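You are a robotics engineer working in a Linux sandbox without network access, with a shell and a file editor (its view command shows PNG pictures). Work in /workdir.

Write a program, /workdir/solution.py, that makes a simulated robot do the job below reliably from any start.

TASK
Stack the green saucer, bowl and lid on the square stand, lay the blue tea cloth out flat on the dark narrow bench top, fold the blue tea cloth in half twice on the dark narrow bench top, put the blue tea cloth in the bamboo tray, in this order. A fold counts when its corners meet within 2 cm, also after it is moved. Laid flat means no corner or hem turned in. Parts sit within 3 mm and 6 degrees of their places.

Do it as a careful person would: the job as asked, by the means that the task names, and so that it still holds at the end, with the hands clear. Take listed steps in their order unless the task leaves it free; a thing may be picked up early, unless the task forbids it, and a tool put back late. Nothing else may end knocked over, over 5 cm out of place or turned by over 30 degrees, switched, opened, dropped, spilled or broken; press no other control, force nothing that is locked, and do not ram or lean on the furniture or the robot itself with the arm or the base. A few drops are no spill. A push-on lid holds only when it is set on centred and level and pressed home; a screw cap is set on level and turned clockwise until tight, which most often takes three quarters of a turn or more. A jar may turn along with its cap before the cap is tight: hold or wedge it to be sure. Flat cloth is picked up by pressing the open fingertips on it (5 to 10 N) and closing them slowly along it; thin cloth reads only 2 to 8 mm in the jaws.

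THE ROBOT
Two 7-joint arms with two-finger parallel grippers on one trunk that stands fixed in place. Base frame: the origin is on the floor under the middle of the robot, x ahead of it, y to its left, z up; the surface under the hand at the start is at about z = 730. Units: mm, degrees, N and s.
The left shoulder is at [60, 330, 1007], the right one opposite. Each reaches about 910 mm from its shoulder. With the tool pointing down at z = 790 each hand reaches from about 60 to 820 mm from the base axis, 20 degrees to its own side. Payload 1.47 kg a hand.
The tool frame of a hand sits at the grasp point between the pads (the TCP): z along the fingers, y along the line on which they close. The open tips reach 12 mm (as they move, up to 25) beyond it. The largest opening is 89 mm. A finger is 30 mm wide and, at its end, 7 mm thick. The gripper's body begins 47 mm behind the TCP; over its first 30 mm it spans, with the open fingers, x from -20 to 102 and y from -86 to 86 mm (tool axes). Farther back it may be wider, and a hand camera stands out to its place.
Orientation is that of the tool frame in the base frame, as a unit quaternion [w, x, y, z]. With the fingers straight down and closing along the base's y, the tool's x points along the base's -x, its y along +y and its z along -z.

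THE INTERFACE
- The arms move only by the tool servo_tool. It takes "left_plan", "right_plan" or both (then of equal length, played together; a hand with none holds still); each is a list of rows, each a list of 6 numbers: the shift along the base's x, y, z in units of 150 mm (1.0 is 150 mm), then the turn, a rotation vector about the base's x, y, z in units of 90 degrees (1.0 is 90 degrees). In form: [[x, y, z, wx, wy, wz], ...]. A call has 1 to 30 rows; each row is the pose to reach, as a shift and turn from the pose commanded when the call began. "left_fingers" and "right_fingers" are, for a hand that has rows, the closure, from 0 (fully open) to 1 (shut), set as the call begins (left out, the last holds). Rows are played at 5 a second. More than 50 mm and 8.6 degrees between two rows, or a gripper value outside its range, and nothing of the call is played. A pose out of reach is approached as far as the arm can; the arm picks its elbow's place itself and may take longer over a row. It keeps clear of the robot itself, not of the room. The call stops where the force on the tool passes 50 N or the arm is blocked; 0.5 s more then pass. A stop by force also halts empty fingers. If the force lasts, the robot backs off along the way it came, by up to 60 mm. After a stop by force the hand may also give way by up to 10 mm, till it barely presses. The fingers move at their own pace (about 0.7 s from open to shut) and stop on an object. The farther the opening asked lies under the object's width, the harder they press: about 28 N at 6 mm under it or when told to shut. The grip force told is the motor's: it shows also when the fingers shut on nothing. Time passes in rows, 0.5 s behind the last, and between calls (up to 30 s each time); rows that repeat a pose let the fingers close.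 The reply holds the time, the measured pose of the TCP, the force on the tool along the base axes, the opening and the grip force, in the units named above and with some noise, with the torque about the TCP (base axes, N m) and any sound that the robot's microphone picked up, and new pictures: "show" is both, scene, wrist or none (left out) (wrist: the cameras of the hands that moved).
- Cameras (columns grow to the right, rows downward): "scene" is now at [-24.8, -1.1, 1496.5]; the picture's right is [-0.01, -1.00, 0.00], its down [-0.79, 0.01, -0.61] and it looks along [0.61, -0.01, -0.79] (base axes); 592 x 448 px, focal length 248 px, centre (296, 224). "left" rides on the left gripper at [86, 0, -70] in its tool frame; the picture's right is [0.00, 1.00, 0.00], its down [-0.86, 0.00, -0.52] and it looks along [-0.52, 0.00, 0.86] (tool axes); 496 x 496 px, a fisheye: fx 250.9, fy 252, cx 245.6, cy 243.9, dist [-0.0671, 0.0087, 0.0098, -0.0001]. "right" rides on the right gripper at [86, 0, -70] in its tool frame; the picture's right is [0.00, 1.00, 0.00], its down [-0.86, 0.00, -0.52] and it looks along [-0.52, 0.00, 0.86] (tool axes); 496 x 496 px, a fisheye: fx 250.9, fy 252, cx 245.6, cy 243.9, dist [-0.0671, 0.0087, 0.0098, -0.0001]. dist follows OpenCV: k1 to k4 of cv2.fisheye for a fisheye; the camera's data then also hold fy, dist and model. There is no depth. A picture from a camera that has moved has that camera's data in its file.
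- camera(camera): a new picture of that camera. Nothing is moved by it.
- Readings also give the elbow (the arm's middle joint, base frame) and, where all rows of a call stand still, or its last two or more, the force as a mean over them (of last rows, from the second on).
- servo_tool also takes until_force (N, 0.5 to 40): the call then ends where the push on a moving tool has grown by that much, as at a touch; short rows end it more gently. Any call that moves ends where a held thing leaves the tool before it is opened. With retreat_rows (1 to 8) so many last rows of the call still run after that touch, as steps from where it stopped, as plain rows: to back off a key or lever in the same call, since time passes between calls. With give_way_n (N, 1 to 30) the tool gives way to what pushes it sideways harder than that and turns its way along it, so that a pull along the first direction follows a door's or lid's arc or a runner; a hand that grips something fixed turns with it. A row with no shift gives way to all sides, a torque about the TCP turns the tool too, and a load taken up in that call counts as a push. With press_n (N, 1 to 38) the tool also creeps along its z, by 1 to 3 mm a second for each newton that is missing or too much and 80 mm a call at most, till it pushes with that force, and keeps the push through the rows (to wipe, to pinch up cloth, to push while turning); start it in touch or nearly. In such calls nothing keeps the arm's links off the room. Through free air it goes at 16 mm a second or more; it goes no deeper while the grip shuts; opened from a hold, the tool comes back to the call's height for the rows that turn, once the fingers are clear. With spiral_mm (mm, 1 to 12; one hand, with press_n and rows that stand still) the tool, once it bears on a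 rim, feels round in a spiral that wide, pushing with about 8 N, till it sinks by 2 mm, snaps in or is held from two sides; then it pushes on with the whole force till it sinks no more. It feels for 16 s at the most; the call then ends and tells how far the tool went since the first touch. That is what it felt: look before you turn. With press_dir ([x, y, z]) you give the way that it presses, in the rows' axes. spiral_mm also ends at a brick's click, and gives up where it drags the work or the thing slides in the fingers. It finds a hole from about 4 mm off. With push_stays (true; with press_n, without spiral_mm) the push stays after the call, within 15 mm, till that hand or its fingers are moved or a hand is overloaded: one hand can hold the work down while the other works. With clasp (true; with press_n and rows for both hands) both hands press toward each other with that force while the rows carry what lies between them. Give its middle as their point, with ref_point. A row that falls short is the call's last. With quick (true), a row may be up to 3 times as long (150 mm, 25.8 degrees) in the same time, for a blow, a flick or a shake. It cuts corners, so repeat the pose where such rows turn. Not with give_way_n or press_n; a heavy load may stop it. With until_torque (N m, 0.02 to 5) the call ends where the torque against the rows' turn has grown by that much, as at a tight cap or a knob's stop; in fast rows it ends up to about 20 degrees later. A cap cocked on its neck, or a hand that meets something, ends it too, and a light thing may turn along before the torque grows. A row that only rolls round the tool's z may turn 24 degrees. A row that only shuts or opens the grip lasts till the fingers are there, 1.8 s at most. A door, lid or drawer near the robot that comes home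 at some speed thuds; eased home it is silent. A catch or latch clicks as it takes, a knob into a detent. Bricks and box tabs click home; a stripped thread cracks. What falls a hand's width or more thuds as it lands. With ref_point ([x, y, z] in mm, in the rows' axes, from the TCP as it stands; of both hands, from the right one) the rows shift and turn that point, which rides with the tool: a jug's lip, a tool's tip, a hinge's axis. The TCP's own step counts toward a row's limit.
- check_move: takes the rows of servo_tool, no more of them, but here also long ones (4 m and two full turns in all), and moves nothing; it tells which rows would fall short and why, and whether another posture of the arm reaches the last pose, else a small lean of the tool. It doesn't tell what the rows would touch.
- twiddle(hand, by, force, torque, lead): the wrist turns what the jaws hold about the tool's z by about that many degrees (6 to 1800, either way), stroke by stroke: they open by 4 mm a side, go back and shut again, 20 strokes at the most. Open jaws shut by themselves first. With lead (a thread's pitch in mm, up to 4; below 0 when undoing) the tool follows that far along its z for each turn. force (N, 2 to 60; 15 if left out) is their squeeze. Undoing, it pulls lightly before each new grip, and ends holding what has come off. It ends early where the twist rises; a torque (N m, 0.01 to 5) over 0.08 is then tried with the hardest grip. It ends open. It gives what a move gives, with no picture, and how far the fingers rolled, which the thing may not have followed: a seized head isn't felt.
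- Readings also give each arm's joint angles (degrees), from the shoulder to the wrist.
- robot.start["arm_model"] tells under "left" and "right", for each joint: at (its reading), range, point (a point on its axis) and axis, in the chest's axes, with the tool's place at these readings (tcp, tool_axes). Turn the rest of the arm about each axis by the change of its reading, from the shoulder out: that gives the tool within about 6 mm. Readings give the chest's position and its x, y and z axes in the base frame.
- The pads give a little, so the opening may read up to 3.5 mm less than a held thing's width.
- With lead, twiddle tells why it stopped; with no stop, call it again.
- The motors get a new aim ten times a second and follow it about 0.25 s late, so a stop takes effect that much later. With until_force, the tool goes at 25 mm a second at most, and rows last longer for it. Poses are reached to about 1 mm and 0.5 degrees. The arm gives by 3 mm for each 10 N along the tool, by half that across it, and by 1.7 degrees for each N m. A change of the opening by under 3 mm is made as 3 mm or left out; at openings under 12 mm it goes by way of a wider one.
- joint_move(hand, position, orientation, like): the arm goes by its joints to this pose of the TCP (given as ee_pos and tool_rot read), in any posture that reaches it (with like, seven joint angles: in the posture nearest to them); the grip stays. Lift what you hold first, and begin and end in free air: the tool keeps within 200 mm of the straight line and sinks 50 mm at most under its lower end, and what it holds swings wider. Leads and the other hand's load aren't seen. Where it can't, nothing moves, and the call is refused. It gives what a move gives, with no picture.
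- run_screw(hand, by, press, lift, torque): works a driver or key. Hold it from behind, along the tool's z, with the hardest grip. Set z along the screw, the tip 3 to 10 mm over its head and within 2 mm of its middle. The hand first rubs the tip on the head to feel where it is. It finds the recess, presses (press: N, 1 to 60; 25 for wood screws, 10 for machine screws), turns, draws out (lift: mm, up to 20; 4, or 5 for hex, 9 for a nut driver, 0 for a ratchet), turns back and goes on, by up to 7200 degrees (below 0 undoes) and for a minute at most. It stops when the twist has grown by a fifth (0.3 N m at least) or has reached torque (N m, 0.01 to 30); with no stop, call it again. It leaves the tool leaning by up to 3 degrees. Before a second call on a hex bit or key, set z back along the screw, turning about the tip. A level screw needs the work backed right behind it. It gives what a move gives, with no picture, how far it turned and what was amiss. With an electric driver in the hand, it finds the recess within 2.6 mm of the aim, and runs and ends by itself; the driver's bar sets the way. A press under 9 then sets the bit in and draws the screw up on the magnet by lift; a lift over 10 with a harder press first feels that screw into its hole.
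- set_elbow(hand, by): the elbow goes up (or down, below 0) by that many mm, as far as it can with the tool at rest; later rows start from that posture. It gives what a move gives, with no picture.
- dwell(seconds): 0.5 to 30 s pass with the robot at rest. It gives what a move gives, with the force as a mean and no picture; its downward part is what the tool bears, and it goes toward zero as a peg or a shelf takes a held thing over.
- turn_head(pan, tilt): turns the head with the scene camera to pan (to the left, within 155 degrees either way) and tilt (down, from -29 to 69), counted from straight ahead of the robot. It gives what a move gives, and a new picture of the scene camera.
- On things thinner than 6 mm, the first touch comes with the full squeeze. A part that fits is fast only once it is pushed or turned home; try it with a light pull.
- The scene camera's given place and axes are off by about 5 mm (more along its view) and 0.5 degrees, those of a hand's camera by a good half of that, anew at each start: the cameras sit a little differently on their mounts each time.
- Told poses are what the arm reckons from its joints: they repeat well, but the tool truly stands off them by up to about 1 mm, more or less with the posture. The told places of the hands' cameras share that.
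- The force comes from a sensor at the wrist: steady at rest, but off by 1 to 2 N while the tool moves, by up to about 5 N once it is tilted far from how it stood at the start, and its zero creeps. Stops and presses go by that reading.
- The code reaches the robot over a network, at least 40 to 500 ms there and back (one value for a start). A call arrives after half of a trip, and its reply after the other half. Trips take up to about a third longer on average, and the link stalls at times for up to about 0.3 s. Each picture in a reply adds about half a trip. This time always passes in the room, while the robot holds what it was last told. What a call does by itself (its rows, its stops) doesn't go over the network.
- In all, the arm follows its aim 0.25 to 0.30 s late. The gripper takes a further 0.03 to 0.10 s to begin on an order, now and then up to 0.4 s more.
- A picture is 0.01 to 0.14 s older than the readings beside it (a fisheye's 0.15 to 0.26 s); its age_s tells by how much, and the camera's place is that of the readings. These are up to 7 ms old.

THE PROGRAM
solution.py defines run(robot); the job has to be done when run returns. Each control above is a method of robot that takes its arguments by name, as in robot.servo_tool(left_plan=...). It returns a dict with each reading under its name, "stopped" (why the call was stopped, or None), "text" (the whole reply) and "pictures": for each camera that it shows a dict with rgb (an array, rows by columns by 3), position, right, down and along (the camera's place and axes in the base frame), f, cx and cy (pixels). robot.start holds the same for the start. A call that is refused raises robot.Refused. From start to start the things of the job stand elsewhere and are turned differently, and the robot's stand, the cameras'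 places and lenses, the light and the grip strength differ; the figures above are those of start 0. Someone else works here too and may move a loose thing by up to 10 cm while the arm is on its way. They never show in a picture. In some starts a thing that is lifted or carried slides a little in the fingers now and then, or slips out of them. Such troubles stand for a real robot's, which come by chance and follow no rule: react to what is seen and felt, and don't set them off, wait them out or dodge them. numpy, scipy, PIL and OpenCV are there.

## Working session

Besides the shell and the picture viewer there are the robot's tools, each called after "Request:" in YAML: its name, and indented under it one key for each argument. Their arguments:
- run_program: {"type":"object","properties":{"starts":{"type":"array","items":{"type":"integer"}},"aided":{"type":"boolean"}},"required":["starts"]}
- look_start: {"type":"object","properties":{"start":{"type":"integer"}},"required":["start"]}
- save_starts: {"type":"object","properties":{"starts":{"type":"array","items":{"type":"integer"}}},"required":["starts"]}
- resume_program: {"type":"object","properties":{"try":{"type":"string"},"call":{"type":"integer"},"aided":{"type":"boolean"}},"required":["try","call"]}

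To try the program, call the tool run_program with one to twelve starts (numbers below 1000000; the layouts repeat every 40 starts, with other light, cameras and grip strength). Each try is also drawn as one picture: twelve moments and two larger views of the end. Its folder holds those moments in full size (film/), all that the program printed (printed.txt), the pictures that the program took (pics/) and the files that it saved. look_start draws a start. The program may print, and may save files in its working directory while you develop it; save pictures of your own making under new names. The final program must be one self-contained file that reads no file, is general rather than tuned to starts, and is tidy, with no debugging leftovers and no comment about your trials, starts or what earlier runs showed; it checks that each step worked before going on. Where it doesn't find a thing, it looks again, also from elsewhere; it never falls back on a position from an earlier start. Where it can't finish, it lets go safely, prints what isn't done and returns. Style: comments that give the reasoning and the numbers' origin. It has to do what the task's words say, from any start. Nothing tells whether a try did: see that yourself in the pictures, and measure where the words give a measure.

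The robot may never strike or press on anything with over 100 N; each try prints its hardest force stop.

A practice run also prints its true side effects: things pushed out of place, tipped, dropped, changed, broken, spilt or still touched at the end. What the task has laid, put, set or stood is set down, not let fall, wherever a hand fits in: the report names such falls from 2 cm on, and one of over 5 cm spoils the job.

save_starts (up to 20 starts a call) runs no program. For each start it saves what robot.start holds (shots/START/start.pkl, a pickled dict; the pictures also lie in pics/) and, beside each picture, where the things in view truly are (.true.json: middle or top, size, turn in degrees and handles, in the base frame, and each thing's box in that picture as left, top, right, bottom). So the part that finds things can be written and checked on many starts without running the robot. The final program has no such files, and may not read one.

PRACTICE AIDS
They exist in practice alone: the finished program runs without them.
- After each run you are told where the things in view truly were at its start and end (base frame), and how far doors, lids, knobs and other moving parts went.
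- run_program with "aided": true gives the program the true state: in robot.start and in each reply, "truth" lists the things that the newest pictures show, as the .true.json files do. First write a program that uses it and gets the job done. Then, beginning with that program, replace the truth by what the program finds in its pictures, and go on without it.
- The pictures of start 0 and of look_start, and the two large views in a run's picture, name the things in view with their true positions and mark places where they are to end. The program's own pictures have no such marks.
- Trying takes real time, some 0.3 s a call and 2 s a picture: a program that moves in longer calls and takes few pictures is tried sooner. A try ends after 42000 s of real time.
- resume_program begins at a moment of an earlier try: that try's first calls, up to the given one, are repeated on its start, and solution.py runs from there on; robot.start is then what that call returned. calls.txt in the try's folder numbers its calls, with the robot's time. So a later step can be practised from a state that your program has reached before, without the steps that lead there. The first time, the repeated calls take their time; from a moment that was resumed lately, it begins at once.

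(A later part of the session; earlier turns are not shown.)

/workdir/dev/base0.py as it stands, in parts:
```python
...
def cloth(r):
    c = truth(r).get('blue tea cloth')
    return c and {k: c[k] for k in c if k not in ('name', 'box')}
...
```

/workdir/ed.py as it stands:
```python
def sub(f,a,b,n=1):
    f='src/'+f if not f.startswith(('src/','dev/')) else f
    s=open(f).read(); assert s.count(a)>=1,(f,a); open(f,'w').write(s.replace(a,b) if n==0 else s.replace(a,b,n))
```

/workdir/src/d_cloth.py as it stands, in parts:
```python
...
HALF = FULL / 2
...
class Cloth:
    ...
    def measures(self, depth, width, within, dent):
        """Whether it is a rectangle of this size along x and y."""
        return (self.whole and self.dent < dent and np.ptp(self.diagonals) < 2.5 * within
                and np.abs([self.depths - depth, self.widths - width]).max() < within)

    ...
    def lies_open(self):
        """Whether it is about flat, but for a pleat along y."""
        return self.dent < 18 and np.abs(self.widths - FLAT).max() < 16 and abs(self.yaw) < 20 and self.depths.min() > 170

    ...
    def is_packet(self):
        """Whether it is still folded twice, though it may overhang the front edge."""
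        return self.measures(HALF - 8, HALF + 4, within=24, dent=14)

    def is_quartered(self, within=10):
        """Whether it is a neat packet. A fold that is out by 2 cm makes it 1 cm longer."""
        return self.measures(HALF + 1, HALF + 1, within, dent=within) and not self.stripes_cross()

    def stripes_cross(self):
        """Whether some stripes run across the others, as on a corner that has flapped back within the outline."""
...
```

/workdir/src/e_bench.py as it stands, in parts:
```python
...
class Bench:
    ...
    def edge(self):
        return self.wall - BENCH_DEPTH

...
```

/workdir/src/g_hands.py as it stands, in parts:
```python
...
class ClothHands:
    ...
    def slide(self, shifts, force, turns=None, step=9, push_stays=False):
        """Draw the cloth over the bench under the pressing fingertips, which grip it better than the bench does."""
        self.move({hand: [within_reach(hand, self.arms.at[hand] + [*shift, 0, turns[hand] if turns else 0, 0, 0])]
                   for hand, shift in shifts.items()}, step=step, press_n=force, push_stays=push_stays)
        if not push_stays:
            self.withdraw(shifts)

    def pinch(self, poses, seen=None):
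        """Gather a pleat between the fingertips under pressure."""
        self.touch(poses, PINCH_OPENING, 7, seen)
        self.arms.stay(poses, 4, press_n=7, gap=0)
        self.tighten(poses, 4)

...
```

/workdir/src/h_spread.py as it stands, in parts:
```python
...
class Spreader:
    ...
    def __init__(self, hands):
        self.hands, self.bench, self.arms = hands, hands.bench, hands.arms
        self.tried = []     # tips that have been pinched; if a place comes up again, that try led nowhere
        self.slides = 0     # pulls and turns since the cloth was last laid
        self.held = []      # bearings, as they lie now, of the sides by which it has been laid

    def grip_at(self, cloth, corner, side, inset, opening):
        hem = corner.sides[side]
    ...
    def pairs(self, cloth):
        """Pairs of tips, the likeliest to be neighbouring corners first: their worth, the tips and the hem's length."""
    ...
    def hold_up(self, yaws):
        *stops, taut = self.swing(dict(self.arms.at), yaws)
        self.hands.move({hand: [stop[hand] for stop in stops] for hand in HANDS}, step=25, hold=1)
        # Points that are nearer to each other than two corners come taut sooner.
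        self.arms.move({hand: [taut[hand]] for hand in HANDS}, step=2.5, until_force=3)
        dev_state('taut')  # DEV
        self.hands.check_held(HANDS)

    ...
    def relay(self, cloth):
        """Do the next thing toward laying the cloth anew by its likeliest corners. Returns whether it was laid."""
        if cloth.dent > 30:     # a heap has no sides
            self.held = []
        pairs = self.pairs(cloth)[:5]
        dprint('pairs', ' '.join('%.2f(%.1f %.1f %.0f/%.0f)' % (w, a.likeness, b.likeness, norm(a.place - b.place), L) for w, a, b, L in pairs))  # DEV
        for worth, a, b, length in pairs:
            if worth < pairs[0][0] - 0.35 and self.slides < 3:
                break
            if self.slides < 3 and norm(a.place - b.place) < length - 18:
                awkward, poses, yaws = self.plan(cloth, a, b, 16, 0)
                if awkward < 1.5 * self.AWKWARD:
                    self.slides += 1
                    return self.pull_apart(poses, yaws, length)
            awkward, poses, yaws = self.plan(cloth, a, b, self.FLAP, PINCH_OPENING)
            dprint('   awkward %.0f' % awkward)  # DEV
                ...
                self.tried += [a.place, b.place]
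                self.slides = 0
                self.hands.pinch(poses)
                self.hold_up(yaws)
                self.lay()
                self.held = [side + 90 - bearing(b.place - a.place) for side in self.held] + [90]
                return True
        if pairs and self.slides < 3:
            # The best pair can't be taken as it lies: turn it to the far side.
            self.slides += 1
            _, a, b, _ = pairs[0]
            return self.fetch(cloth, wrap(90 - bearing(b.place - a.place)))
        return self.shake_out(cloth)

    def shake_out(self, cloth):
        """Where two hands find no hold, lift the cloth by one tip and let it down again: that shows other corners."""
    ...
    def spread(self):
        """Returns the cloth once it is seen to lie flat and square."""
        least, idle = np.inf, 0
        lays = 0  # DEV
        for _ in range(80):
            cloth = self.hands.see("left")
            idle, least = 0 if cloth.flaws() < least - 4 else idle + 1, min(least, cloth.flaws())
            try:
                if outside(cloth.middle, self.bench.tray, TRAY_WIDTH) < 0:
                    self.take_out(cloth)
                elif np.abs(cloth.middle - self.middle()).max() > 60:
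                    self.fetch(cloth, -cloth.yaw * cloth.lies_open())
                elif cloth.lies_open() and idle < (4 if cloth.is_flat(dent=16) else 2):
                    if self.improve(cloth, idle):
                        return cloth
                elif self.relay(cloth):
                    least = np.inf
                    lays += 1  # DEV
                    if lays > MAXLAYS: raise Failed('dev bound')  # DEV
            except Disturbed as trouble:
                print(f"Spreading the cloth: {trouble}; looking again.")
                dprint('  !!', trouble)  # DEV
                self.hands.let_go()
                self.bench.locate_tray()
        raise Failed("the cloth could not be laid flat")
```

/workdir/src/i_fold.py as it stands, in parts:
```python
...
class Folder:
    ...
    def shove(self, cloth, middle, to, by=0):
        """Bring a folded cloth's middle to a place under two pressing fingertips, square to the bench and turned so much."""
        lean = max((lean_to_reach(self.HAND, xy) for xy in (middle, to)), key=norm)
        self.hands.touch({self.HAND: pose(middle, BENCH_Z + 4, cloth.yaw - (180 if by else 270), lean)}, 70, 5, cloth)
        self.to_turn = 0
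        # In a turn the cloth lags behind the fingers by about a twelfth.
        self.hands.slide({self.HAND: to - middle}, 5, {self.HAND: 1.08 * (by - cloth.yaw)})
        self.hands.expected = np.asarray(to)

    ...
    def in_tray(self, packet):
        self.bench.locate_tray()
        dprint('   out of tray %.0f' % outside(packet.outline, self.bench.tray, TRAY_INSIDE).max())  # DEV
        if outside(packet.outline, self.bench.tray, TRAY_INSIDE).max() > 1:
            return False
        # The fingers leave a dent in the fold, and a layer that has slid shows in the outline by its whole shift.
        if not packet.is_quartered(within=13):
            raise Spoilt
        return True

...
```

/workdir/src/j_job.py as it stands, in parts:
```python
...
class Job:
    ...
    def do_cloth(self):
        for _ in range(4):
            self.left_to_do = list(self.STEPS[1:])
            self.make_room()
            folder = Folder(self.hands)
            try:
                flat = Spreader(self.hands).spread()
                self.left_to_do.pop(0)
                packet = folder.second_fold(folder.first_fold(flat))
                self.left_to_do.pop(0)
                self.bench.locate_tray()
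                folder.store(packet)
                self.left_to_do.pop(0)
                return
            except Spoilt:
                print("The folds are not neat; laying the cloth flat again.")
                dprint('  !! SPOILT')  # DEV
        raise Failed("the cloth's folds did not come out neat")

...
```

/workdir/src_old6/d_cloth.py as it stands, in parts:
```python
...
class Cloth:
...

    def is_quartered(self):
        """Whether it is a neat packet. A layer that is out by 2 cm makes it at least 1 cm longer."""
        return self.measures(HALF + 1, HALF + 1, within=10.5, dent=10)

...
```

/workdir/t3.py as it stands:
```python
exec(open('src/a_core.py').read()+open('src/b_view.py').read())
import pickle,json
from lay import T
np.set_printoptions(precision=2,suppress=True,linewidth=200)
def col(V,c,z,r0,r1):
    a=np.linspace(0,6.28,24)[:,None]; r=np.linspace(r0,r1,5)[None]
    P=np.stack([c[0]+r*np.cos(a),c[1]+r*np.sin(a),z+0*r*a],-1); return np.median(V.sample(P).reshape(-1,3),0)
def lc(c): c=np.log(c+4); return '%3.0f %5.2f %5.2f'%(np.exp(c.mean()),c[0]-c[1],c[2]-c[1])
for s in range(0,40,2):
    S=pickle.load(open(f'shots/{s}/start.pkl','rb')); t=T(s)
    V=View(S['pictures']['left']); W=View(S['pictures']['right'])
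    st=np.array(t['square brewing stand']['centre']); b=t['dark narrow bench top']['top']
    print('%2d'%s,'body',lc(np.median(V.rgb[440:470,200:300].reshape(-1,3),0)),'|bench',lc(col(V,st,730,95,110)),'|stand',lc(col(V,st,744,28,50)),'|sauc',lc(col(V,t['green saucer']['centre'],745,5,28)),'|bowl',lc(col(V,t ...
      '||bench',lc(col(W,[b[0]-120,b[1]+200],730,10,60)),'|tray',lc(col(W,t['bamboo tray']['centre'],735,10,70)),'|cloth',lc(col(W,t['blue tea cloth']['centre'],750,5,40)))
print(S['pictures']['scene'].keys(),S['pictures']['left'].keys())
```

```bash
cd /workdir && cat src/a_core.py src/g_hands.py
```

```text
"""Stack a tea set, then spread, fold and put away a tea cloth.

Lengths are in mm, angles in degrees and forces in N, all in the base frame.
"""
from itertools import product
from typing import NamedTuple

import cv2
import numpy as np
from scipy import ndimage
from scipy.optimize import minimize
from scipy.spatial.transform import Rotation

HANDS = ("left", "right")
OTHER = {"left": "right", "right": "left"}
SIDE = {"left": 1, "right": -1}
SHOULDER = {"left": np.array([60.0, 330.0]), "right": np.array([60.0, -330.0])}
BENCH_Z = 730.0
BENCH_DEPTH = 447.0         # from the front edge to the wall behind
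MAX_GAP = 89.0
TIP = 25.0                  # nearly shut fingertips end this far beyond the TCP
CAMERA = (86.0, 0.0, -70.0)  # in the tool frame
UPRIGHT_REACH = 700.0       # from the shoulder with the tool upright: 649 of arm + 76 of wrist, less a reserve
WRIST_HEIGHT = 272.0        # from the fingertips back to the wrist's bend


class Failed(Exception):
    """A step could not be done; the message says which and why."""


def unit(angle):
    """Level unit vector at this bearing."""
    return np.array([np.cos(np.radians(angle)), np.sin(np.radians(angle))])


def bearing(vector):
    return float(np.degrees(np.arctan2(vector[1], vector[0])))


def wrap(angle, period=360.0):
    return (angle + period / 2) % period - period / 2


def norm(vector):
    return np.linalg.norm(vector, axis=-1)


# ---------------------------------------------------------------- moving the arms

def pose(xy, z, yaw, lean=(0.0, 0.0)):
    """A hand's pose: the point between the fingertips, the yaw and the lean.

    At yaw 0 the jaws close along y and the camera is on the robot's side. Yaw
    is not wrapped, so a move turns the way that the last joint allows. Lean is
    a level vector: where the fingers point, and by how many degrees.
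    """
    return np.array([xy[0], xy[1], z, yaw, lean[0], lean[1]], float)


def raised(p, by):
    return p + [0, 0, by, 0, 0, 0]


def axes_of(p):
    """The tool's axes, as columns, at this pose."""
    turn = Rotation.from_rotvec([p[5], -p[4], 0], degrees=True) * Rotation.from_euler("z", p[3], degrees=True)
    return turn.as_matrix() @ np.diag([-1.0, 1.0, -1.0])


def tcp_of(p):
    return p[:3] - TIP * axes_of(p)[:, 2]


def yaw_range(hand, xy):
    """Yaws that the last joint allows: all but those that point the camera at the shoulder."""
    out = bearing(np.asarray(xy) - SHOULDER[hand])
    return (out + 12, out + 348) if hand == "left" else (out - 348, out - 12)


def least_lean(hand, xy, z):
    """The way out from the shoulder, and the least lean that way (below 0: inward) at which a point is reached."""
    out = np.asarray(xy) - SHOULDER[hand]
    # A raised wrist leaves less of the arm's 649 mm for the level reach.
    lost = 649 - np.sqrt(max(649 ** 2 - (z + WRIST_HEIGHT - 1007) ** 2, 0))
    missing = norm(out) + lost - UPRIGHT_REACH
    return out / norm(out), np.degrees(np.arcsin(np.clip(missing / (WRIST_HEIGHT - 25 * np.sign(missing)), -1, 0.6)))


def lean_to_reach(hand, xy, z=BENCH_Z):
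    out, least = least_lean(hand, xy, z)
    return out * max(least, 0)


def within_reach(hand, p):
    """The pose, leaned outward as much more as it takes to reach it."""
    out, least = least_lean(hand, p[:2], p[2])
    return pose(p, p[2], p[3], p[4:] + out * max(least - p[4:] @ out, 0))


def short_by(gap):
    """How much less far than TIP the fingertips reach at an opening: they swing out on an arc."""
    return 13 * (gap / MAX_GAP) ** 3


def balls(hand, p, gap):
    """Middles and radii of balls that enclose a hand and its forearm. The elbow stays above the shoulder."""
    own = np.array([(0, -gap / 2, 5, 25), (0, gap / 2, 5, 25), (0, -20 - gap / 3, -45, 35), (0, 20 + gap / 3, -45, 35),
                    (45, 0, -75, 40), (85, 0, -80, 38), (0, 0, -100, 50), (0, 0, -150, 50), (0, 0, -200, 50), (0, 0, -247, 50)])
    middles = tcp_of(p) + own[:, :3] @ axes_of(p).T
    forearm = np.linspace(middles[-1], (100, 270 * SIDE[hand], 1290), 8)[1:5]
    return np.vstack([middles, forearm]), np.append(own[:, 3], [60] * len(forearm))


def apart(poses, gaps):
    """The distance between the two arms at these poses and openings."""
    (left, left_radii), (right, right_radii) = (balls(hand, poses[hand], gaps[hand]) for hand in HANDS)
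    return (norm(left[:, None] - right) - left_radii[:, None] - right_radii).min()


class Arms:
    """Moves the hands through lists of poses and keeps the newest readings."""

    def __init__(self, robot):
        self.robot = robot
        self.readings = dict(robot.start)
        self.at = {}
        for hand in HANDS:
            # The last joint's sign tells at which end of its range the hand starts.
            wound = self.readings[hand + "_joint angles"][6] > 0
            self.at[hand] = pose((0, 0), 0, 360.0 * SIDE[hand] * wound)
            self.sync(hand)

    def gap(self, hand):
        return self.readings[hand + "_finger_gap"]

    def push(self, hand):
        """Upward force on the tool."""
        return self.readings[hand + "_contact_force"][2]

    def axes(self, hand):
        w, x, y, z = self.readings[hand + "_tool_rot"]
        return Rotation.from_quat([x, y, z, w]).as_matrix()

    def measured(self, hand):
        axes = self.axes(hand)
        level = axes[:2, 2]
        lean = level / max(norm(level), 1e-9) * np.degrees(np.arccos(np.clip(-axes[2, 2], -1, 1)))
        upright = Rotation.from_rotvec([lean[1], -lean[0], 0], degrees=True).inv().as_matrix() @ axes
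        yaw = self.at[hand][3] + wrap(bearing(-upright[:2, 0]) - self.at[hand][3])
        tip = np.array(self.readings[hand + "_ee_pos"]) + TIP * axes[:, 2]
        return pose(tip, tip[2], yaw, lean)

    def sync(self, hand):
        self.at[hand] = self.measured(hand)

    def _rows(self, ways, step):
        """Cut the ways into rows within the limits of 50 mm and 8.6 degrees, the hands in step."""
        rows = {hand: [] for hand in ways}
        last = {hand: self.at[hand] for hand in ways}
        for targets in zip(*ways.values()):
            count = 1
            for hand, target in zip(ways, targets):
                change = target - last[hand]
                turn = abs(change[3]) + norm(change[4:])
                count = max(count, np.ceil(norm(change[:3]) / step), np.ceil(turn / 8.2))
            for hand, target in zip(ways, targets):
                rows[hand] += list(np.linspace(last[hand], target, int(count) + 1)[1:])
                last[hand] = target
        return rows

    def _plan(self, hand, rows):
        origin, axes = tcp_of(self.at[hand]), axes_of(self.at[hand])
        return [[*((tcp_of(p) - origin) / 150).tolist(),
                 *(Rotation.from_matrix(axes_of(p) @ axes.T).as_rotvec(degrees=True) / 90).tolist()] for p in rows]

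    def _would_meet(self, rows):
        """Whether the rows bring the arms too near. The robot's own check lets a hand run into the other arm."""
        gaps = {hand: self.gap(hand) for hand in HANDS}
        least = min(15, apart(self.at, gaps) - 3)
        return any(apart({**self.at, **dict(zip(rows, poses))}, gaps) < least for poses in zip(*rows.values()))

    def reaches(self, ways, step=25):
        """Whether the robot finds these ways free of its own body, from the posture that the arms are in."""
        return all(self.robot.check_move(**{hand + "_plan": self._plan(hand, rows[:30])})["text"] == "every row is in reach"
                   for hand, rows in self._rows(ways, step).items())

    def move(self, ways, step=40.0, gap=None, hold=0, **options):
        """Play {hand: [poses]} at `step` mm a row. Returns why it ended early, or None."""
        rows = self._rows(ways, step)
        if self._would_meet(rows):
            return "the arms would meet"
        rows = {hand: r + r[-1:] * hold for hand, r in rows.items()}
        while any(rows.values()):
            # A rotation vector can't tell a turn of over half a circle, so long turns take more calls.
            count = min(sum(abs(p[3] - self.at[hand][3]) < 150 for p in r[:30]) for hand, r in rows.items())
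            call = dict(options)
            for hand in rows:
                call[hand + "_plan"] = self._plan(hand, rows[hand][:count])
                if gap is not None:
                    call[hand + "_fingers"] = float(np.clip(1 - gap / MAX_GAP, 0, 1))
            reply = self.robot.servo_tool(**call)
            self.readings.update(reply)
            gap = None
            trouble = reply["stopped"] or ("out of reach" if "out of reach" in reply["text"] else None)
            for hand in rows:
                self.at[hand], rows[hand] = rows[hand][count - 1], rows[hand][count:]
                if trouble or "press_n" in options:
                    self.sync(hand)
            if trouble:
                return trouble
        return None

    def go(self, hand, *poses, **options):
        return self.move({hand: list(poses)}, **options)

    def stay(self, hands, rows, **options):
        return self.move({hand: [self.at[hand]] for hand in hands}, hold=rows - 1, **options)

    def twisted(self, hand):
        """Whether the upper arm has rolled far: left to itself, the elbow wanders till a joint meets its end."""
        return abs(self.readings[hand + "_joint angles"][2]) > 70

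    def settle_posture(self, hand, target):
        """Go to a pose by the joints, with the elbow up and the wrist unflipped: from there the whole bench is reached."""
        like = [20, -20, -20, 120, -10, 75, float(SIDE[hand] * target[3] - 180)]
        x, y, z, w = Rotation.from_matrix(axes_of(target)).as_quat()
        # The robot's search for a way may fail by chance. If it keeps failing, the arm works on as it is.
        for p in (raised(target, rise) for rise in (0, 2, 30, 60)):
            try:
                self.readings.update(self.robot.joint_move(
                    hand=hand, position=tcp_of(p).tolist(), orientation=[w, x, y, z], like=like))
            except self.robot.Refused:
                dprint('   refused')  # DEV
                continue
            self.at[hand] = p
            self.sync(hand)
            return


# ---------------------------------------------------------------- handling the cloth

LAYING_YAW = {"left": 90.0, "right": -270.0}    # jaws along x, and both cameras on the side away from the stack
PINCH_OPENING = 36.0


class Disturbed(Exception):
    """The cloth was moved, missed or lost in the middle of a step: it has to be looked at again."""


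class Spoilt(Exception):
    """A fold has gone wrong: the cloth has to be laid flat again."""


def outside(points, thing, width):
    """How far each of some points is outside a square thing."""
    return np.abs((points - thing.place[:2]) @ unit(thing.yaw + np.array([0, 90]))).max(-1) - width / 2


class ClothHands:
    """What the hands can do with the cloth."""

    def __init__(self, bench):
        self.bench = bench
        self.arms = bench.arms
        self.expected = None    # about where the cloth is

    def lane(self):
        """The y range that is free between the tray and the stand."""
        def half(thing, width):
            return width / 2 * np.abs(unit(thing.yaw)).sum()
        tray, stand = self.bench.tray, self.bench.stand
        return tray.place[1] + half(tray, TRAY_WIDTH), stand.place[1] - half(stand, STAND_WIDTH)

    def room(self, hand, p, gap):
        """Like Bench.room, for fingers that go down to the bench: they also have to miss the stand and the tray's rim."""
        bench = self.bench
        tips = p[:2] + np.array([(x, y * (gap / 2 + 8)) for x in (-15, 15) for y in (-1, 1)]) @ axes_of(p)[:2, :2].T
        rim = max(outside(tips, bench.tray, TRAY_WIDTH).min(), -outside(tips, bench.tray, TRAY_INSIDE).max())
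        return min(bench.room(hand, p, gap), 3 + outside(tips, bench.stand, STAND_WIDTH).min(), 3 + rim,
                   10 + tips[:, 0].min() - bench.edge)

    def see(self, hand, z=BENCH_Z + 1):
        """The cloth's whole outline, seen from above."""
        dev_bound()  # DEV
        bench = self.bench
        if self.expected is None:
            self.expected = np.array([bench.wall - 200, np.mean(self.lane())])
        for height in (940, 950, 950):
            if self.expected[1] < self.lane()[0]:
                hand = "right"      # over the tray, the left hand would come too near to the parked right one
            bench.park(OTHER[hand])
            if self.arms.twisted(hand):
                bench.park(hand)
            cloth = find_cloth(bench.look(hand, self.expected, height, LAYING_YAW[hand]), bench.wall, z)
            if cloth is None:
                cloth = self.search(hand, z)
            self.expected = cloth.middle
            if cloth.whole:
                break
        dev_cloth(cloth)  # DEV
        return cloth

    def search(self, hand, z):
        """Look for the cloth all along one hand's side of the bench, and then along the other's."""
        def find(view):
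            return find_cloth(view, self.bench.wall, z)

        try:
            return self.bench.search(hand, "cloth", find)
        except Failed:
            self.bench.park(hand)
            return self.bench.search(OTHER[hand], "cloth", find)

    def move(self, ways, **options):
        trouble = self.arms.move(ways, **options)
        if trouble:
            raise Disturbed(trouble)

    def ways(self, stops):
        """Poses of both hands in their planes of y, at stops of (mm from the front edge, height, lean along x)."""
        at, edge = self.arms.at, self.bench.edge
        return {hand: [within_reach(hand, pose((edge + x, at[hand][1]), BENCH_Z + z, at[hand][3], (lean, at[hand][5])))
                       for x, z, lean in stops] for hand in HANDS}

    def follow(self, stops, **options):
        self.move(self.ways(stops), **options)

    def touch(self, poses, opening, force, seen=None):
        """Bring the fingertips down on the cloth and press. Two hands turn well apart, and then close in.

        If a smooth cloth was `seen`, a last picture from just above it has to agree; a heap gives way too soon for that.
        """
        if min(self.room(hand, p, opening) for hand, p in poses.items()) < 0:
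            raise Disturbed("there is no room for the hands")
        over = {hand: within_reach(hand, raised(p, 110)) for hand, p in poses.items()}
        wide = max(150 - norm((poses["left"] - poses["right"])[:2]) / 2, 0) if len(poses) == 2 else 0
        for hand, p in over.items():
            if self.bench.travel(hand, within_reach(hand, p + [0, SIDE[hand] * wide, 0, 0, 0, 0]), gap=opening):
                raise Disturbed("a hand did not get over the cloth")
        self.move({hand: [over[hand], raised(p, 9 - short_by(opening))] for hand, p in poses.items()}, step=25, hold=1)
        if seen and not seen.shows_in(self.bench.picture(next(iter(poses)))):
            raise Disturbed("the cloth was moved")
        if not self.press(poses, force):
            raise Disturbed("the fingers did not get down to the cloth")

    def press(self, hands, force):
        """A light press creeps slowly, so wait till it is felt. Returns whether it was."""
        for share in (0.6, 0.6, 0.6, 0.35):
            self.arms.stay(hands, 6, press_n=force, push_stays=True)
            if all(self.arms.push(hand) > share * force for hand in hands):
                return True
        dprint('   press', [(self.arms.readings[h + '_contact_force'], self.arms.at[h].round(1)) for h in hands])  # DEV
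        return False

    def slide(self, shifts, force, turns=None, step=9, push_stays=False):
        """Draw the cloth over the bench under the pressing fingertips, which grip it better than the bench does."""
        self.move({hand: [within_reach(hand, self.arms.at[hand] + [*shift, 0, turns[hand] if turns else 0, 0, 0])]
                   for hand, shift in shifts.items()}, step=step, press_n=force, push_stays=push_stays)
        if not push_stays:
            self.withdraw(shifts)

    def pinch(self, poses, seen=None):
        """Gather a pleat between the fingertips under pressure."""
        self.touch(poses, PINCH_OPENING, 7, seen)
        self.arms.stay(poses, 4, press_n=7, gap=0)
        self.tighten(poses, 4)

    def tighten(self, hands, rise):
        """Fingers that bear on the bench don't shut wholly, so rise a little and shut them again."""
        arms = self.arms
        arms.move({hand: [raised(arms.at[hand], rise)] for hand in hands}, hold=2, gap=0)
        for hand in hands:
            arms.sync(hand)
        dev_state('pinched')  # DEV
        if not all(self.holds(hand) for hand in hands):
            arms.stay(hands, 3, gap=40)     # nothing has been lifted, so the cloth may stay as it lies
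            raise Disturbed("the fingers caught nothing")

    def holds(self, hand):
        return 0.8 < self.arms.gap(hand) < 14

    def check_held(self, hands):
        if not all(self.holds(hand) for hand in hands):
            raise Disturbed("the fingers are empty")

    def withdraw(self, hands):
        at = self.arms.at
        self.arms.move({hand: [raised(at[hand], 40), within_reach(hand, raised(at[hand], 130))] for hand in hands}, step=25)

    def trail(self, hand):
        """Lay down a cloth that one hand holds. Drawn over the front edge, it doesn't bunch."""
        edge, lane, yaw = self.bench.edge, np.mean(self.lane()), self.arms.at[hand][3]
        yaw = np.clip(yaw, yaw_range(hand, (edge + 260, lane))[0] + 25, yaw_range(hand, (edge, lane))[1] - 25)
        stops = [(120, 330), (10, 330), (10, 215), (110, 135), (240, 60), (270, 20)]
        self.arms.go(hand, within_reach(hand, pose(self.arms.at[hand], BENCH_Z + 250, self.arms.at[hand][3])),
                     *[within_reach(hand, pose((edge + x, lane), BENCH_Z + z, yaw)) for x, z in stops], step=22, hold=1)
        self.arms.stay([hand], 4, gap=40)
        self.withdraw([hand])
        self.expected = np.array([edge + 150, lane])

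    def let_go(self):
        """After a mishap, set down on the bench whatever is still held, and raise the hands."""
        arms, bench = self.arms, self.bench
        # Let go near the front edge, a cloth that hangs over it would slide to the floor.
        lifted = [hand for hand in HANDS if self.holds(hand)
                  and (arms.at[hand][2] > BENCH_Z + 30 or arms.at[hand][0] < bench.edge + 110)][:1]
        for hand in HANDS:
            if hand not in lifted:
                arms.stay([hand], 3, gap=40)
                if arms.at[hand][2] < bench.TRAVEL_Z:
                    self.withdraw([hand])
        for hand in lifted:
            bench.park(OTHER[hand])
            self.trail(hand)
```

```bash
cd /workdir && cat src/e_bench.py src/z_log.py; cat dev/t3.py; cat mk.sh; ls runs | tail -5
```

```text
# ---------------------------------------------------------------- working over the bench

class Bench:
    """The arms, their cameras, and what has been found on the bench so far."""

    TRAVEL_Z = 850.0        # fingertips clear the finished stack (810) and the heap of cloth

    def __init__(self, robot):
        self.robot = robot
        self.arms = Arms(robot)
        self.offset = {hand: np.zeros(3) for hand in HANDS}
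        self.wall = np.inf
        self.stand = self.tray = None
        self.parts = {}

    @property
    def edge(self):
        return self.wall - BENCH_DEPTH

    # ---- keeping clear

    def room(self, hand, p, gap=MAX_GAP, ignore=None):
        """The least margin in mm that a pose leaves to the wall, the tea set and the ends of the arm's ranges."""
        finger = gap / 2
        hull = np.array([(x, side * y, z) for side in (-1, 1) for x, y, z in (
            (-15, finger + 8, 20), (15, finger + 8, 20), (0, finger + 22, -20),       # fingers
            (-20, 86, -47), (-20, 0, -47), (40, 86, -47), (102, 86, -47), (102, 0, -47),   # body
            (115, 30, -90), (-50, 30, -130))])                                        # camera, wrist
        points = tcp_of(p) + hull @ axes_of(p).T
        margins = [self.wall - points[:, 0].max()]
        for part, place in self.parts.items():
            if part is not ignore:
                margins.append(np.maximum(norm(points[:, :2] - place[:2]) - part.radius,
                                          points[:, 2] - place[2] - part.height).min())
        low, high = yaw_range(hand, p[:2])
        # Three mm for a degree: the joint's end may be neared, the furniture may not.
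        margins.append(20 + 3 * min(p[3] - low, high - p[3]))
        return min(margins)

    def best_yaw(self, hand, poses_at, liked, **options):
        """The yaw nearest to `liked` of those at which all of poses_at(yaw) have room."""
        def worth(yaw):
            return min(25, *(self.room(hand, p, **options) for p in poses_at(yaw))) - abs(yaw - liked) / 100
        return max(SIDE[hand] * np.arange(-40.0, 400.0, 5.0), key=worth)

    def travel(self, hand, target, z=TRAVEL_Z, **options):
        """Go to a pose at height z or above; the hand turns only where it is well off the wall."""
        here = self.arms.at[hand]
        z = max(z, min(here[2], target[2]))
        ends = [raised(p, max(z - p[2], 0)) for p in (here, target)]
        if abs(target[3] - here[3]) > 10:
            back = [p - [max(p[0] - self.wall + 150, 0), 0, 0, 0, 0, 0] for p in ends]
            ends[1:1] = back
        way = [within_reach(hand, p) for p in ends] + [target]
        trouble = self.arms.go(hand, *way, hold=1, **options)
        if trouble == "out of reach":
            trouble = self.arms.go(hand, *way[-2:], hold=1)
        return trouble

    def park(self, hand):
        """Take a hand out of the other's way and view."""
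        here = self.arms.at[hand]
        rest = pose((400, 380 * SIDE[hand]), 970, SIDE[hand] * np.clip(SIDE[hand] * here[3], 60, 300))
        if norm((here - rest)[:3]) > 5:
            self.travel(hand, rest, z=900)
            self.arms.settle_posture(hand, rest)

    # ---- looking

    def picture(self, hand):
        return View(self.robot.camera(camera=hand)["pictures"][hand], self.offset[hand])

    def look(self, hand, xy, z, yaw=None, ahead=10):
        """A picture of a place from fingertip height z. The view is freest 10 degrees ahead of straight down."""
        past = CAMERA[0] - np.tan(np.radians(ahead)) * (z + TIP - CAMERA[2] - BENCH_Z)

        def poses_at(yaw):
            return [within_reach(hand, pose(np.asarray(xy[:2]) + unit(yaw) * past, z, yaw))]

        yaw = self.best_yaw(hand, poses_at, self.arms.at[hand][3] if yaw is None else yaw)
        self.travel(hand, poses_at(yaw)[0])
        return self.picture(hand)

    def search(self, hand, name, find, near=None):
        """Look for a thing where it was, and then from above all along the hand's side of the bench."""
        lookouts = [(min(self.wall - 240, 660), SIDE[hand] * y) for y in (280, 420, 140, 0, 560)]
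        for xy in ([] if near is None else [near]) + lookouts:
            found = find(self.look(hand, xy, 940, 90 * SIDE[hand]))
            if found is not None:
                return found
        raise Failed(f"the {name} was not found")

    def calibrate(self, hand, thing, outline_at, z):
        """Measure the camera's offset on a square thing, and return where that is.

        From opposite yaws a sideways offset shifts the thing opposite ways, and
        an offset in height changes its size.
        """
        views, seen = [], []
        first = self.arms.at[hand][3]
        for yaw in sorted((90 * SIDE[hand], 270 * SIDE[hand]), key=lambda yaw: abs(yaw - first)):
            views.append(self.look(hand, thing.place, z, yaw))
            place, support = views[-1].fit(outline_at(thing.yaw), thing.place, 10, depth=9)
            if support < 0.4:
                return None
            seen.append(place - thing.place)
        terms = np.vstack([np.hstack([np.eye(3)[:, :2], -view.axes.T]) for view in views])
        solution = np.linalg.lstsq(terms, np.concatenate(seen), rcond=None)[0]
        self.offset[hand] = self.offset[hand] + solution[2:]
        return Square(thing.place + [solution[0], solution[1], 0], thing.yaw)

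    def measure(self, hand, name, find, outline_at, z):
        """Find a square thing and calibrate on it; start over if it is moved meanwhile."""
        for _ in range(3):
            thing = self.calibrate(hand, self.search(hand, name, lambda view: find(view, self.wall)), outline_at, z)
            if thing is not None:
                return thing
        raise Failed(f"the {name} could not be measured")

    def survey(self):
        """Bring the arms into a known posture and find the bench, the tray, the stand and the parts."""
        self.arms.move({hand: [pose((350, 280 * SIDE[hand]), 1000, self.arms.at[hand][3])] for hand in HANDS})
        for hand in HANDS:
            self.arms.settle_posture(hand, pose((380, 330 * SIDE[hand]), 1000, 90 * SIDE[hand]))
        wall = find_wall(self.picture("left")) or find_wall(self.picture("right")) \
            or find_wall(self.look("left", (420, 150), 960))
        if wall is None:
            raise Failed("the bench was not found")
        self.wall = wall
        self.tray = self.measure("right", "tray", find_tray, tray_outline, 900)
        self.wall = find_wall(self.picture("right")) or wall
        self.park("right")
        self.stand = self.measure("left", "stand", find_stand, stand_outline, 850)
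        view = self.look("left", (self.wall - 240, self.stand.place[1] + 110), 940, 90)
        for part in PARTS:
            place = find_part(view, self.wall, part, self.stand.place)
            self.parts[part] = self.search_part(part) if place is None else place

    def search_part(self, part):
        return self.search("left", part.name, lambda view: find_part(view, self.wall, part, self.stand.place),
                           self.parts.get(part))

    def locate_tray(self):
        self.tray = self.search("right", "tray", lambda view: find_tray(view, self.wall), self.tray.place)


# ================= development only =================
import pickle, time as _time
LOG = []
def truth(rep):
    t = rep.get('truth') or []
    if isinstance(t, dict): t = t.get('things', t)
    return {x['name']: x for x in t}
TRUE = {}
class Spy:
    def __init__(s, robot):
        s._r = robot; s.start = robot.start; s.Refused = robot.Refused; s.n = 0; s.state = dict(robot.start)
        TRUE.update(truth(robot.start))
    def __getattr__(s, name):
        f = getattr(s._r, name)
        def g(**kw):
            if BEN[0] is not None: STATES[s.n]=snapshot(BEN[0])
            rep = f(**kw); s.n += 1
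            s.state.update({k: v for k, v in rep.items() if k != 'pictures'})
            TRUE.update(truth(rep))
            bad = [l for l in rep.get('text', '').split('\n') if 'out of reach' in l]
            if name != 'check_move' and (rep.get('stopped') or bad) and 'as was asked' not in str(rep.get('stopped')): dprint('   [%d] %s' % (s.n, str(rep.get('stopped') or bad[0])[:170]))
            if rep.get('pictures'):
                LOG.append(dict(n=s.n, tag=TAG[0], pictures={k:dict(p,rgb=cv2.imencode('.jpg',np.asarray(p['rgb']),[1,93])[1].tobytes()) for k,p in rep['pictures'].items()}, truth=truth(rep), state={k: v for k, v in s.state.items() if k.startswith(('left_', 'right_', 'clock'))}))
            return rep
        return g
TAG = ['']
BEN=[None]; STATES={}
def snapshot(B):
    return dict(wall=B.wall,offset={h:list(v) for h,v in B.offset.items()},stand=B.stand and [list(B.stand.place),B.stand.yaw],tray=B.tray and [list(B.tray.place),B.tray.yaw],at={h:list(v) for h,v in B.arms.at.items()})
def save_log():
    if BEN[0] is not None: STATES[SPY[0].n]=snapshot(BEN[0])
    pickle.dump(LOG, open('log.pkl', 'wb')); pickle.dump(STATES, open('states.pkl','wb'))
NAME={'green saucer':'green saucer','bowl':'brewing bowl','lid':'brewing bowl lid'}
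def _tr(part):
    t=TRUE.get(NAME[part.name]); return t and np.array(t['centre'],float)-[0,0,part.height/2]
def dev_pick(part,seen,support):
    t=_tr(part)
    if t is not None and (support<.6 or norm(seen-t)>2.5): dprint('   hover err',np.round(seen-t,1),'%.2f'%support)
def dev_last(part,rise,d,support):
    if support<.5 or norm(d[:2])>4: dprint('   last look',part.name,round(rise),d.round(1),'%.2f'%support)
_ST=[0]
def dev_stand(place,support):
    t=TRUE.get('square brewing stand')
    if t: _ST[0]=place[:2]-t['centre'][:2]
    if support<.35 or norm(np.atleast_1d(_ST[0]))>2: dprint('   stand err',np.round(_ST[0],1),'%.2f'%support)
def dev_hand(part,foot,tilt,support,yaw,slid):
    t=_tr(part); o=''
    if t is not None:
        e=foot-t; e[:2]-=_ST[0]; o='rel err along %.1f across %.1f z %.1f'%(e[:2]@unit(yaw),e[:2]@unit(yaw+90),e[2])
    dprint('   HAND',part.name,o,'tilt %.1f %.2f'%(tilt,support),'slid',np.round(slid,1))

_DF=[None]
def dprint(*a):
    if _DF[0] is None: _DF[0]=open('dev.txt','w')
    print(*a,file=_DF[0],flush=True)
    if a and str(a[0]).startswith('  !!'): _NB[0]+=1
_NB=[0]; _T0=_time.time(); LIMIT=[2600,6]
def dev_bound():
    if _time.time()-_T0>LIMIT[0] or _NB[0]>LIMIT[1]: raise Failed('dev bound')
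np.set_printoptions(precision=1,suppress=True,linewidth=200)
SPY=[None]
def tc(): return TRUE.get('blue tea cloth')
def dev_state(tag,extra=''):
    s=SPY[0].state; c=tc(); o=''
    if c:
        C=np.array(c['own_corners']); o=' '.join('%.0f,%.0f,%.0f'%(p[0],p[1],p[2]-730) for p in C)+' top%.0f op%.2f'%(c['top_z']-730,c['lies_open'])
        D=sorted(norm(C[i]-C[j]) for i in range(4) for j in range(i))
        if D[0]>150: o+=' L '+' '.join('%.0f'%v for v in norm(C-np.roll(C,-1,0)))+' D %.0f %.0f'%(norm(C[0]-C[2]),norm(C[1]-C[3]))
        if D[1]<60: o+=' PAIRS %.0f %.0f'%(D[0],D[1]) if D[5]>100 else ' SPREAD %.1f'%D[5]
    dprint(' #%d %-7s gap %.1f %.1f |'%(SPY[0].n,tag,s['left_finger_gap'],s['right_finger_gap']),o,extra)
def dev_cloth(cloth):
    LOG[-1]['offset']=cloth.view.place-np.array(cloth.view.picture['position']); LOG[-1]['see']=cloth.z
    dev_state('see'+('' if cloth.whole else '-cut'),'| d %.0f %.0f w %.0f %.0f dent %.1f'%(*cloth.depths,*cloth.widths,cloth.dent))
def quick_survey(robot):
    robot=Spy(robot); SPY[0]=robot
    B=Bench(robot); TAG[0]='survey'; BEN[0]=B
    B.search_part=lambda p: None; B.search_part=lambda p: np.zeros(3)
    if STATE:
        robot.n=STATE['n']; B.wall=STATE['wall']; B.offset={h:np.array(v) for h,v in STATE['offset'].items()}
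        B.stand,B.tray=(Square(np.array(STATE[k][0]),STATE[k][1]) for k in('stand','tray')); B.arms.at={h:np.array(v) for h,v in STATE['at'].items()}
    else: B.survey()
    B.parts={p:B.stand.place+[0,0,p.seat] for p in PARTS}
    dprint('edge %.0f'%B.edge,'offset',B.offset,'calls',robot.n); TAG[0]='cloth'
    return robot,B

STAGES=[False]
def dev_stage(hands):
    if STAGES[0]: dev_state('stage',' '.join('F%.0f'%SPY[0].state[h+'_contact_force'][2] for h in hands))
def dev_stack():
    try: return 'stack '+' '.join('%.1f/%s'%(norm(np.subtract(TRUE[n]['centre'],TRUE['square brewing stand']['centre'])[:2]),TRUE[n]['tilt']) for n in NAME.values())
    except KeyError: return ''
MAXLAYS=6
import os as _os
STARTNO=int(_os.getcwd().split('start')[-1]) if 'start' in _os.getcwd() else 0
VARIANT=0
_run=run
def run(robot):
    t0=_time.time()
    robot=Spy(robot); SPY[0]=robot; dprint('VARIANT',VARIANT,STARTNO)
    J0=Job.stack
    def stack(self):
        B=BEN[0]=self.bench
        if STATE:
            robot.n=STATE['n']; B.wall=STATE['wall']; B.offset={h:np.array(v) for h,v in STATE['offset'].items()}
            B.stand,B.tray=(Square(np.array(STATE[k][0]),STATE[k][1]) for k in('stand','tray')); B.arms.at={h:np.array(v) for h,v in STATE['at'].items()}
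            B.parts={p:B.stand.place+[0,0,p.seat] for p in PARTS}; self.stacker.stacked=list(PARTS)
        else: J0(self)
        dprint('STACKED #%d edge %.0f lane %.0f %.0f'%(robot.n,B.edge,*self.hands.lane()), dev_stack())
    Job.stack=stack
    try: _run(robot)
    finally:
        dev_state('END',dev_stack()+' real %.0f'%(_time.time()-t0)); save_log()
#!/bin/bash
# mk.sh NAME [run_dir call]
cat src/[a-y]_*.py src/z_log.py dev/$1.py > solution.py
if [ -n "$2" ]; then python3 - >> solution.py <<P
import pickle,json
s=pickle.load(open('runs/$2/states.pkl','rb'))[$3]; s['n']=$3
print('STATE='+json.dumps(s,default=float))
P
else echo "STATE=None" >> solution.py; fi
python3 -m py_compile solution.py
087_start2021
087_start2022
087_start2027
087_start2030
087_start2032
```

```bash
cd /workdir && cp -r src src_old10 && python3 - <<'E'
from ed import sub
sub('d_cloth.py','''        """Whether it is still folded twice, though it may overhang the front edge."""
        return self.measures(HALF - 8, HALF + 4, within=24, dent=14)''','''        """Whether it is still folded twice, though it may overhang the front edge, and askew."""
        return self.measures(HALF - 8, HALF + 4, within=30, dent=14)''')
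sub('d_cloth.py','''    def is_quartered(self, within=10):
        """Whether it is a neat packet. A fold that is out by 2 cm makes it 1 cm longer."""
        return self.measures(HALF + 1, HALF + 1, within, dent=within) and not self.stripes_cross()''','''    def is_quartered(self):
        """Whether it is a neat packet. A fold that is out by 2 cm makes it 1 cm longer; its thickness adds some 4 mm."""
        return self.measures(HALF + 1, HALF + 1, within=13, dent=13) and not self.stripes_cross()''')
sub('i_fold.py','''        # The fingers leave a dent in the fold, and a layer that has slid shows in the outline by its whole shift.
        if not packet.is_quartered(within=13):''','''        if not packet.is_quartered():''')
sub('i_fold.py','''        # In a turn the cloth lags behind the fingers by about a twelfth.
        self.hands.slide({self.HAND: to - middle}, 5, {self.HAND: 1.08 * (by - cloth.yaw)})''','''        # In a quarter turn the cloth lags behind the fingers by some 2 degrees.
        self.hands.slide({self.HAND: to - middle}, 5, {self.HAND: 1.02 * (by - cloth.yaw)})''')
sub('h_spread.py','''        self.held = []      # bearings, as they lie now, of the sides by which it has been laid
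''','''        self.held = []      # bearings, as they lie now, of the sides by which it has been laid
        self.missed = False  # whether the last pair of pinches caught nothing
''')
sub('h_spread.py','''        pairs = self.pairs(cloth)[:5]
''','''        pairs = self.pairs(cloth)[:5]
        missed, self.missed = self.missed, False
''')
sub('h_spread.py','''            if worth < pairs[0][0] - 0.35 and self.slides < 3:''','''            if missed or worth < pairs[0][0] - 0.35 and self.slides < 3:''')
sub('h_spread.py','''                self.slides = 0
                self.hands.pinch(poses)
                self.hold_up(yaws)''','''                self.slides, self.missed = 0, True
                self.hands.pinch(poses)
                self.missed = False
                self.hold_up(yaws)''')
sub('h_spread.py','''            # The best pair can't be taken as it lies: turn it to the far side.''','''            # The best pair can't be taken as it lies, or has been missed there: turn it to the far side.''')
sub('h_spread.py','''                elif cloth.lies_open() and idle <''','''                elif cloth.is_packet():     # its layers would only slide along together
                    self.shake_out(cloth)
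                    least = np.inf
                elif cloth.lies_open() and idle <''')
sub('j_job.py','for _ in range(4):','for _ in range(6):')
E
./mkfinal.sh; cat sc.py; cat ur.py; cat sm.py
```

```text
1853 solution.py
9
import sys,glob,pickle
exec(open('rv.py').read().split("if __name__")[0])
from multiprocessing import Pool
def cross(self):
    def inner(a,b): return np.linspace(a,b,141)[14:-14]
    points = inner(inner(*self.corners[:2]), inner(*self.corners[:1:-1]))
    slopes = np.reshape(np.gradient(self.view.sample(self.view.rgb[..., 1], at_height(points, self.z))), (2, -1))
    weak, strong = np.linalg.eigvalsh(np.cov(slopes))
    return weak/strong
def one(d):
    d=d[5:]; out=[]
    try: WALL[0]=wall_of(d); L=lg.load('runs/%s/log.pkl'%d)
    except Exception as e: return out
    for l in L:
        if l.get('see',0)>732.5 and 'blue tea cloth' in l['truth']:
            c,t=cloth_of(l); C=np.array(t['own_corners']); sp=max(norm(a-b) for a in C for b in C)
            if c and c.is_packet(): out.append((d,l['n'],c.z,sp,cross(c),*c.depths,*c.widths,np.ptp(c.diagonals),c.dent,c.is_quartered(),c.is_quartered(13),c.middle[1]))
    return out
ds=sorted(sum((glob.glob('runs/%s_start*'%n) for n in sys.argv[1:]),[]))
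R=sum(Pool(8).map(one,ds),[]); pickle.dump(R,open('sc.pkl','wb'))
print(len(R),np.percentile([r[4] for r in R],[50,90,95]))
for r in sorted(R,key=lambda r:-r[4])[:16]: print(r[0],r[1],r[2],'spread %.0f cross %.3f'%r[3:5],np.round(r[5:11]),r[11:13])
print('accepted with a spread over 17')
for r in R:
    if r[3]>17 and r[12]: print(r[0],r[1],r[2],'spread %.0f cross %.3f'%r[3:5],np.round(r[5:11]),r[11:13],round(r[13]))
print('rejected with a spread under 17')
for r in R:
    if r[3]<17 and not r[12] and (r[2]<734 or r[13]<-200): print(r[0],r[1],r[2],'spread %.0f cross %.3f'%r[3:5],np.round(r[5:11]),r[11:13],round(r[13]))
# ur.py run_dir wall [from to]: replay the cloth's measurement on an unaided run's high pictures; ur.py run wall -v cols size nums...
import sys,cv2,glob,json,numpy as np
from mont import mont
src=''.join(open(f).read() for f in sorted(glob.glob('src/[a-e]_*.py')))
exec('\n'.join(l for l in src.split('\n') if not l.endswith('# DEV')))
d,wall=sys.argv[1],float(sys.argv[2])
F={int(f.split('/')[-1].split('_')[0]):f for f in glob.glob('runs/%s/pics/*.png'%d) if 'scene' not in f}
def view(k):
    p=json.load(open(F[k][:-3]+'json')); p['rgb']=cv2.imread(F[k])[...,::-1]
    return p
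if __name__=='__main__':
  if sys.argv[3]=='-v':
    cols,size=map(int,sys.argv[4:6]); ims=[]
    for k in map(int,sys.argv[6:]):
        v=View(view(k)); c=find_cloth(v,wall,732); half=np.ptp(c.outline,axis=0).max()/2+25
        G=grid(c.middle,half,2*half/size)[::-1,::-1]
        im=np.dstack([v.sample(v.rgb[...,i],at_height(G,c.z)) for i in (2,1,0)]).clip(0,255).astype(np.uint8)[:size,:size].copy()
        for p in c.outline[::3]:
            q=(c.middle+half-p)*size/(2*half); cv2.circle(im,(int(q[1]),int(q[0])),0,(0,0,255),1)
        cv2.putText(im,'%d'%k,(4,14),0,.45,(0,255,255),1); ims.append(im)
    cv2.imwrite('v/a.png',mont(ims,cols))
  else:
    for k in sorted(F):
        if not int(sys.argv[3])<=k<=int(sys.argv[4]) or (len(sys.argv)>5 and sys.argv[5] not in F[k]): continue
        p=view(k)
        if p['position'][2]<1000: continue
        c=find_cloth(View(p),wall,733 if 'right' in F[k] else 731)
        if c: print(k,F[k].split('_')[-1][0],c.middle.round(),'d %.0f %.0f w %.0f %.0f dd %.0f dent %.1f yaw %.0f'%(*c.depths,*c.widths,np.ptp(c.diagonals),c.dent,c.yaw),'F'*bool(c.is_flat())+'H'*bool(c.is_halved())+'P'*bool(c.is_packet())+'Q'*bool(c.is_quartered()),'X'*bool(c.is_packet() and c.stripes_cross()))
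# sm.py [run number]: one line a try
import sys,glob,re
n=sys.argv[1] if len(sys.argv)>1 else sorted(glob.glob('runs/*_start*'))[-1][5:8]
for d in sorted(glob.glob('runs/%s_start*'%n),key=lambda d:int(d.split('start')[1])):
    o=[]; last=''
    try: lines=open(d+'/dev.txt').read().split('\n')
    except FileNotFoundError: print(d,'no log'); continue
    on=False
    for l in lines:
        if l.startswith('STACKED'): on=True; m=re.search(r'#(\d+) edge (\d+) lane (\S+) (\S+)',l); o.append('#%s e%s w%d'%(m[1],m[2],float(m[4])-float(m[3])))
        if not on: continue
        m=re.match(r' #(\d+) (\S+) +gap (\S+) (\S+)',l)
        if m:
            q=re.search(r'(PAIRS \d+ \d+|SPREAD \d+)',l); op=re.search(r'top(\d+) op([\d.]+)',l)
            if m[2].startswith('see'): o.append(q[1].replace('PAIRS ','P').replace('SPREAD ','S').replace(' ','/') if q else op[2][1:] if op and op[2][0]=='0' else '1.' if op else 'see')
            elif m[2]=='shut': o.append('g'+m[4])
            elif m[2]=='END': o.append('END#%s %s'%(m[1],l.split('stack')[-1] if 'stack' in l else l.split()[-1]))
        elif l.startswith('  take'): o.append('LAY')
        elif l.startswith('  fetch'): o.append('fetch')
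        elif l.startswith('  pull'): o.append('pull')
        elif l.startswith('  shake'): o.append('shake')
        elif l.startswith('  dog-ear'): o.append('ear')
        elif l.startswith('   no way'): o.append('NOWAY')
        elif l.startswith('   pushed'): o.append(l.strip())
        elif l.startswith('   heights'): o.append('h%d'%max(map(float,re.findall(r'[\d.]+',l))))
        elif l.startswith('  !!'): o.append('<'+l[5:30]+'>')
    print(d[5:].replace('_start',':'),' '.join(o),'|',open(d+'/printed.txt').read().strip().split('\n')[-1][:40])
```

```bash
cd /workdir && sed -i 's/c.is_quartered(),c.is_quartered(13)/c.measures(141,141,10,10) and not c.stripes_cross(),c.is_quartered()/' sc.py && timeout 550 python3 sc.py 080 081 082 084 085 086 2>&1 | tail -50
```

```text
199 [0.01445873 0.02119833 0.02475336]
085_start244 230 733.0 spread 96 cross 0.140 [144. 142. 143. 142.   1.   4.] (False, False)
085_start244 242 736.0 spread 96 cross 0.106 [118. 135. 144. 139.  12.   4.] (np.False_, np.False_)
085_start244 254 736.0 spread 96 cross 0.105 [124. 124. 142. 140.   1.   5.] (np.False_, np.False_)
085_start240 230 736.0 spread 9 cross 0.029 [114. 132. 141. 142.  11.   4.] (np.False_, np.False_)
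085_start245 281 736.0 spread 7 cross 0.028 [109. 130. 139. 145.  13.   4.] (np.False_, np.False_)
086_start368 255 736.0 spread 10 cross 0.027 [114. 132. 141. 142.  12.   4.] (np.False_, np.False_)
085_start240 469 736.0 spread 4 cross 0.026 [114. 135. 140. 141.  16.   5.] (np.False_, np.False_)
082_start26 239 736.0 spread 8 cross 0.025 [131. 114. 142. 140.   2.   4.] (np.False_, np.False_)
085_start249 229 733.0 spread 32 cross 0.025 [138. 157. 149. 143.   1.  10.] (np.False_, np.False_)
086_start395 256 736.0 spread 17 cross 0.025 [117. 133. 141. 145.  16.   4.] (np.False_, np.False_)
085_start240 242 736.0 spread 9 cross 0.025 [122. 122. 143. 140.   4.   2.] (np.False_, np.False_)
086_start326 368 736.0 spread 29 cross 0.024 [110. 132. 139. 143.  13.   3.] (np.False_, np.False_)
086_start321 276 736.0 spread 10 cross 0.024 [122. 142. 140. 143.  17.   4.] (np.False_, np.False_)
086_start368 242 733.0 spread 11 cross 0.024 [141. 146. 144. 140.   1.   4.] (True, True)
082_start26 501 736.0 spread 8 cross 0.024 [129. 115. 145. 145.  12.   4.] (np.False_, np.False_)
086_start368 267 736.0 spread 11 cross 0.023 [123. 121. 140. 142.   2.   3.] (np.False_, np.False_)
accepted with a spread over 17
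080_start43 206 733.0 spread 22 cross 0.009 [147. 149. 145. 141.   6.   4.] (True, True) -17
080_start43 275 736.0 spread 28 cross 0.011 [148. 145. 134. 137.   7.   7.] (True, True) -262
081_start22 214 733.0 spread 22 cross 0.014 [146. 144. 143. 144.   4.   5.] (True, True) 50
081_start94 274 736.0 spread 61 cross 0.014 [145. 141. 144. 135.   1.   4.] (True, True) -252
082_start35 211 733.0 spread 17 cross 0.015 [149. 144. 147. 139.   1.   5.] (True, True) 38
085_start291 291 736.0 spread 18 cross 0.014 [142. 149. 146. 142.   1.  12.] (np.False_, True) -253
086_start326 356 733.0 spread 28 cross 0.016 [142. 145. 147. 139.   0.   5.] (True, True) 13
rejected with a spread under 17
```

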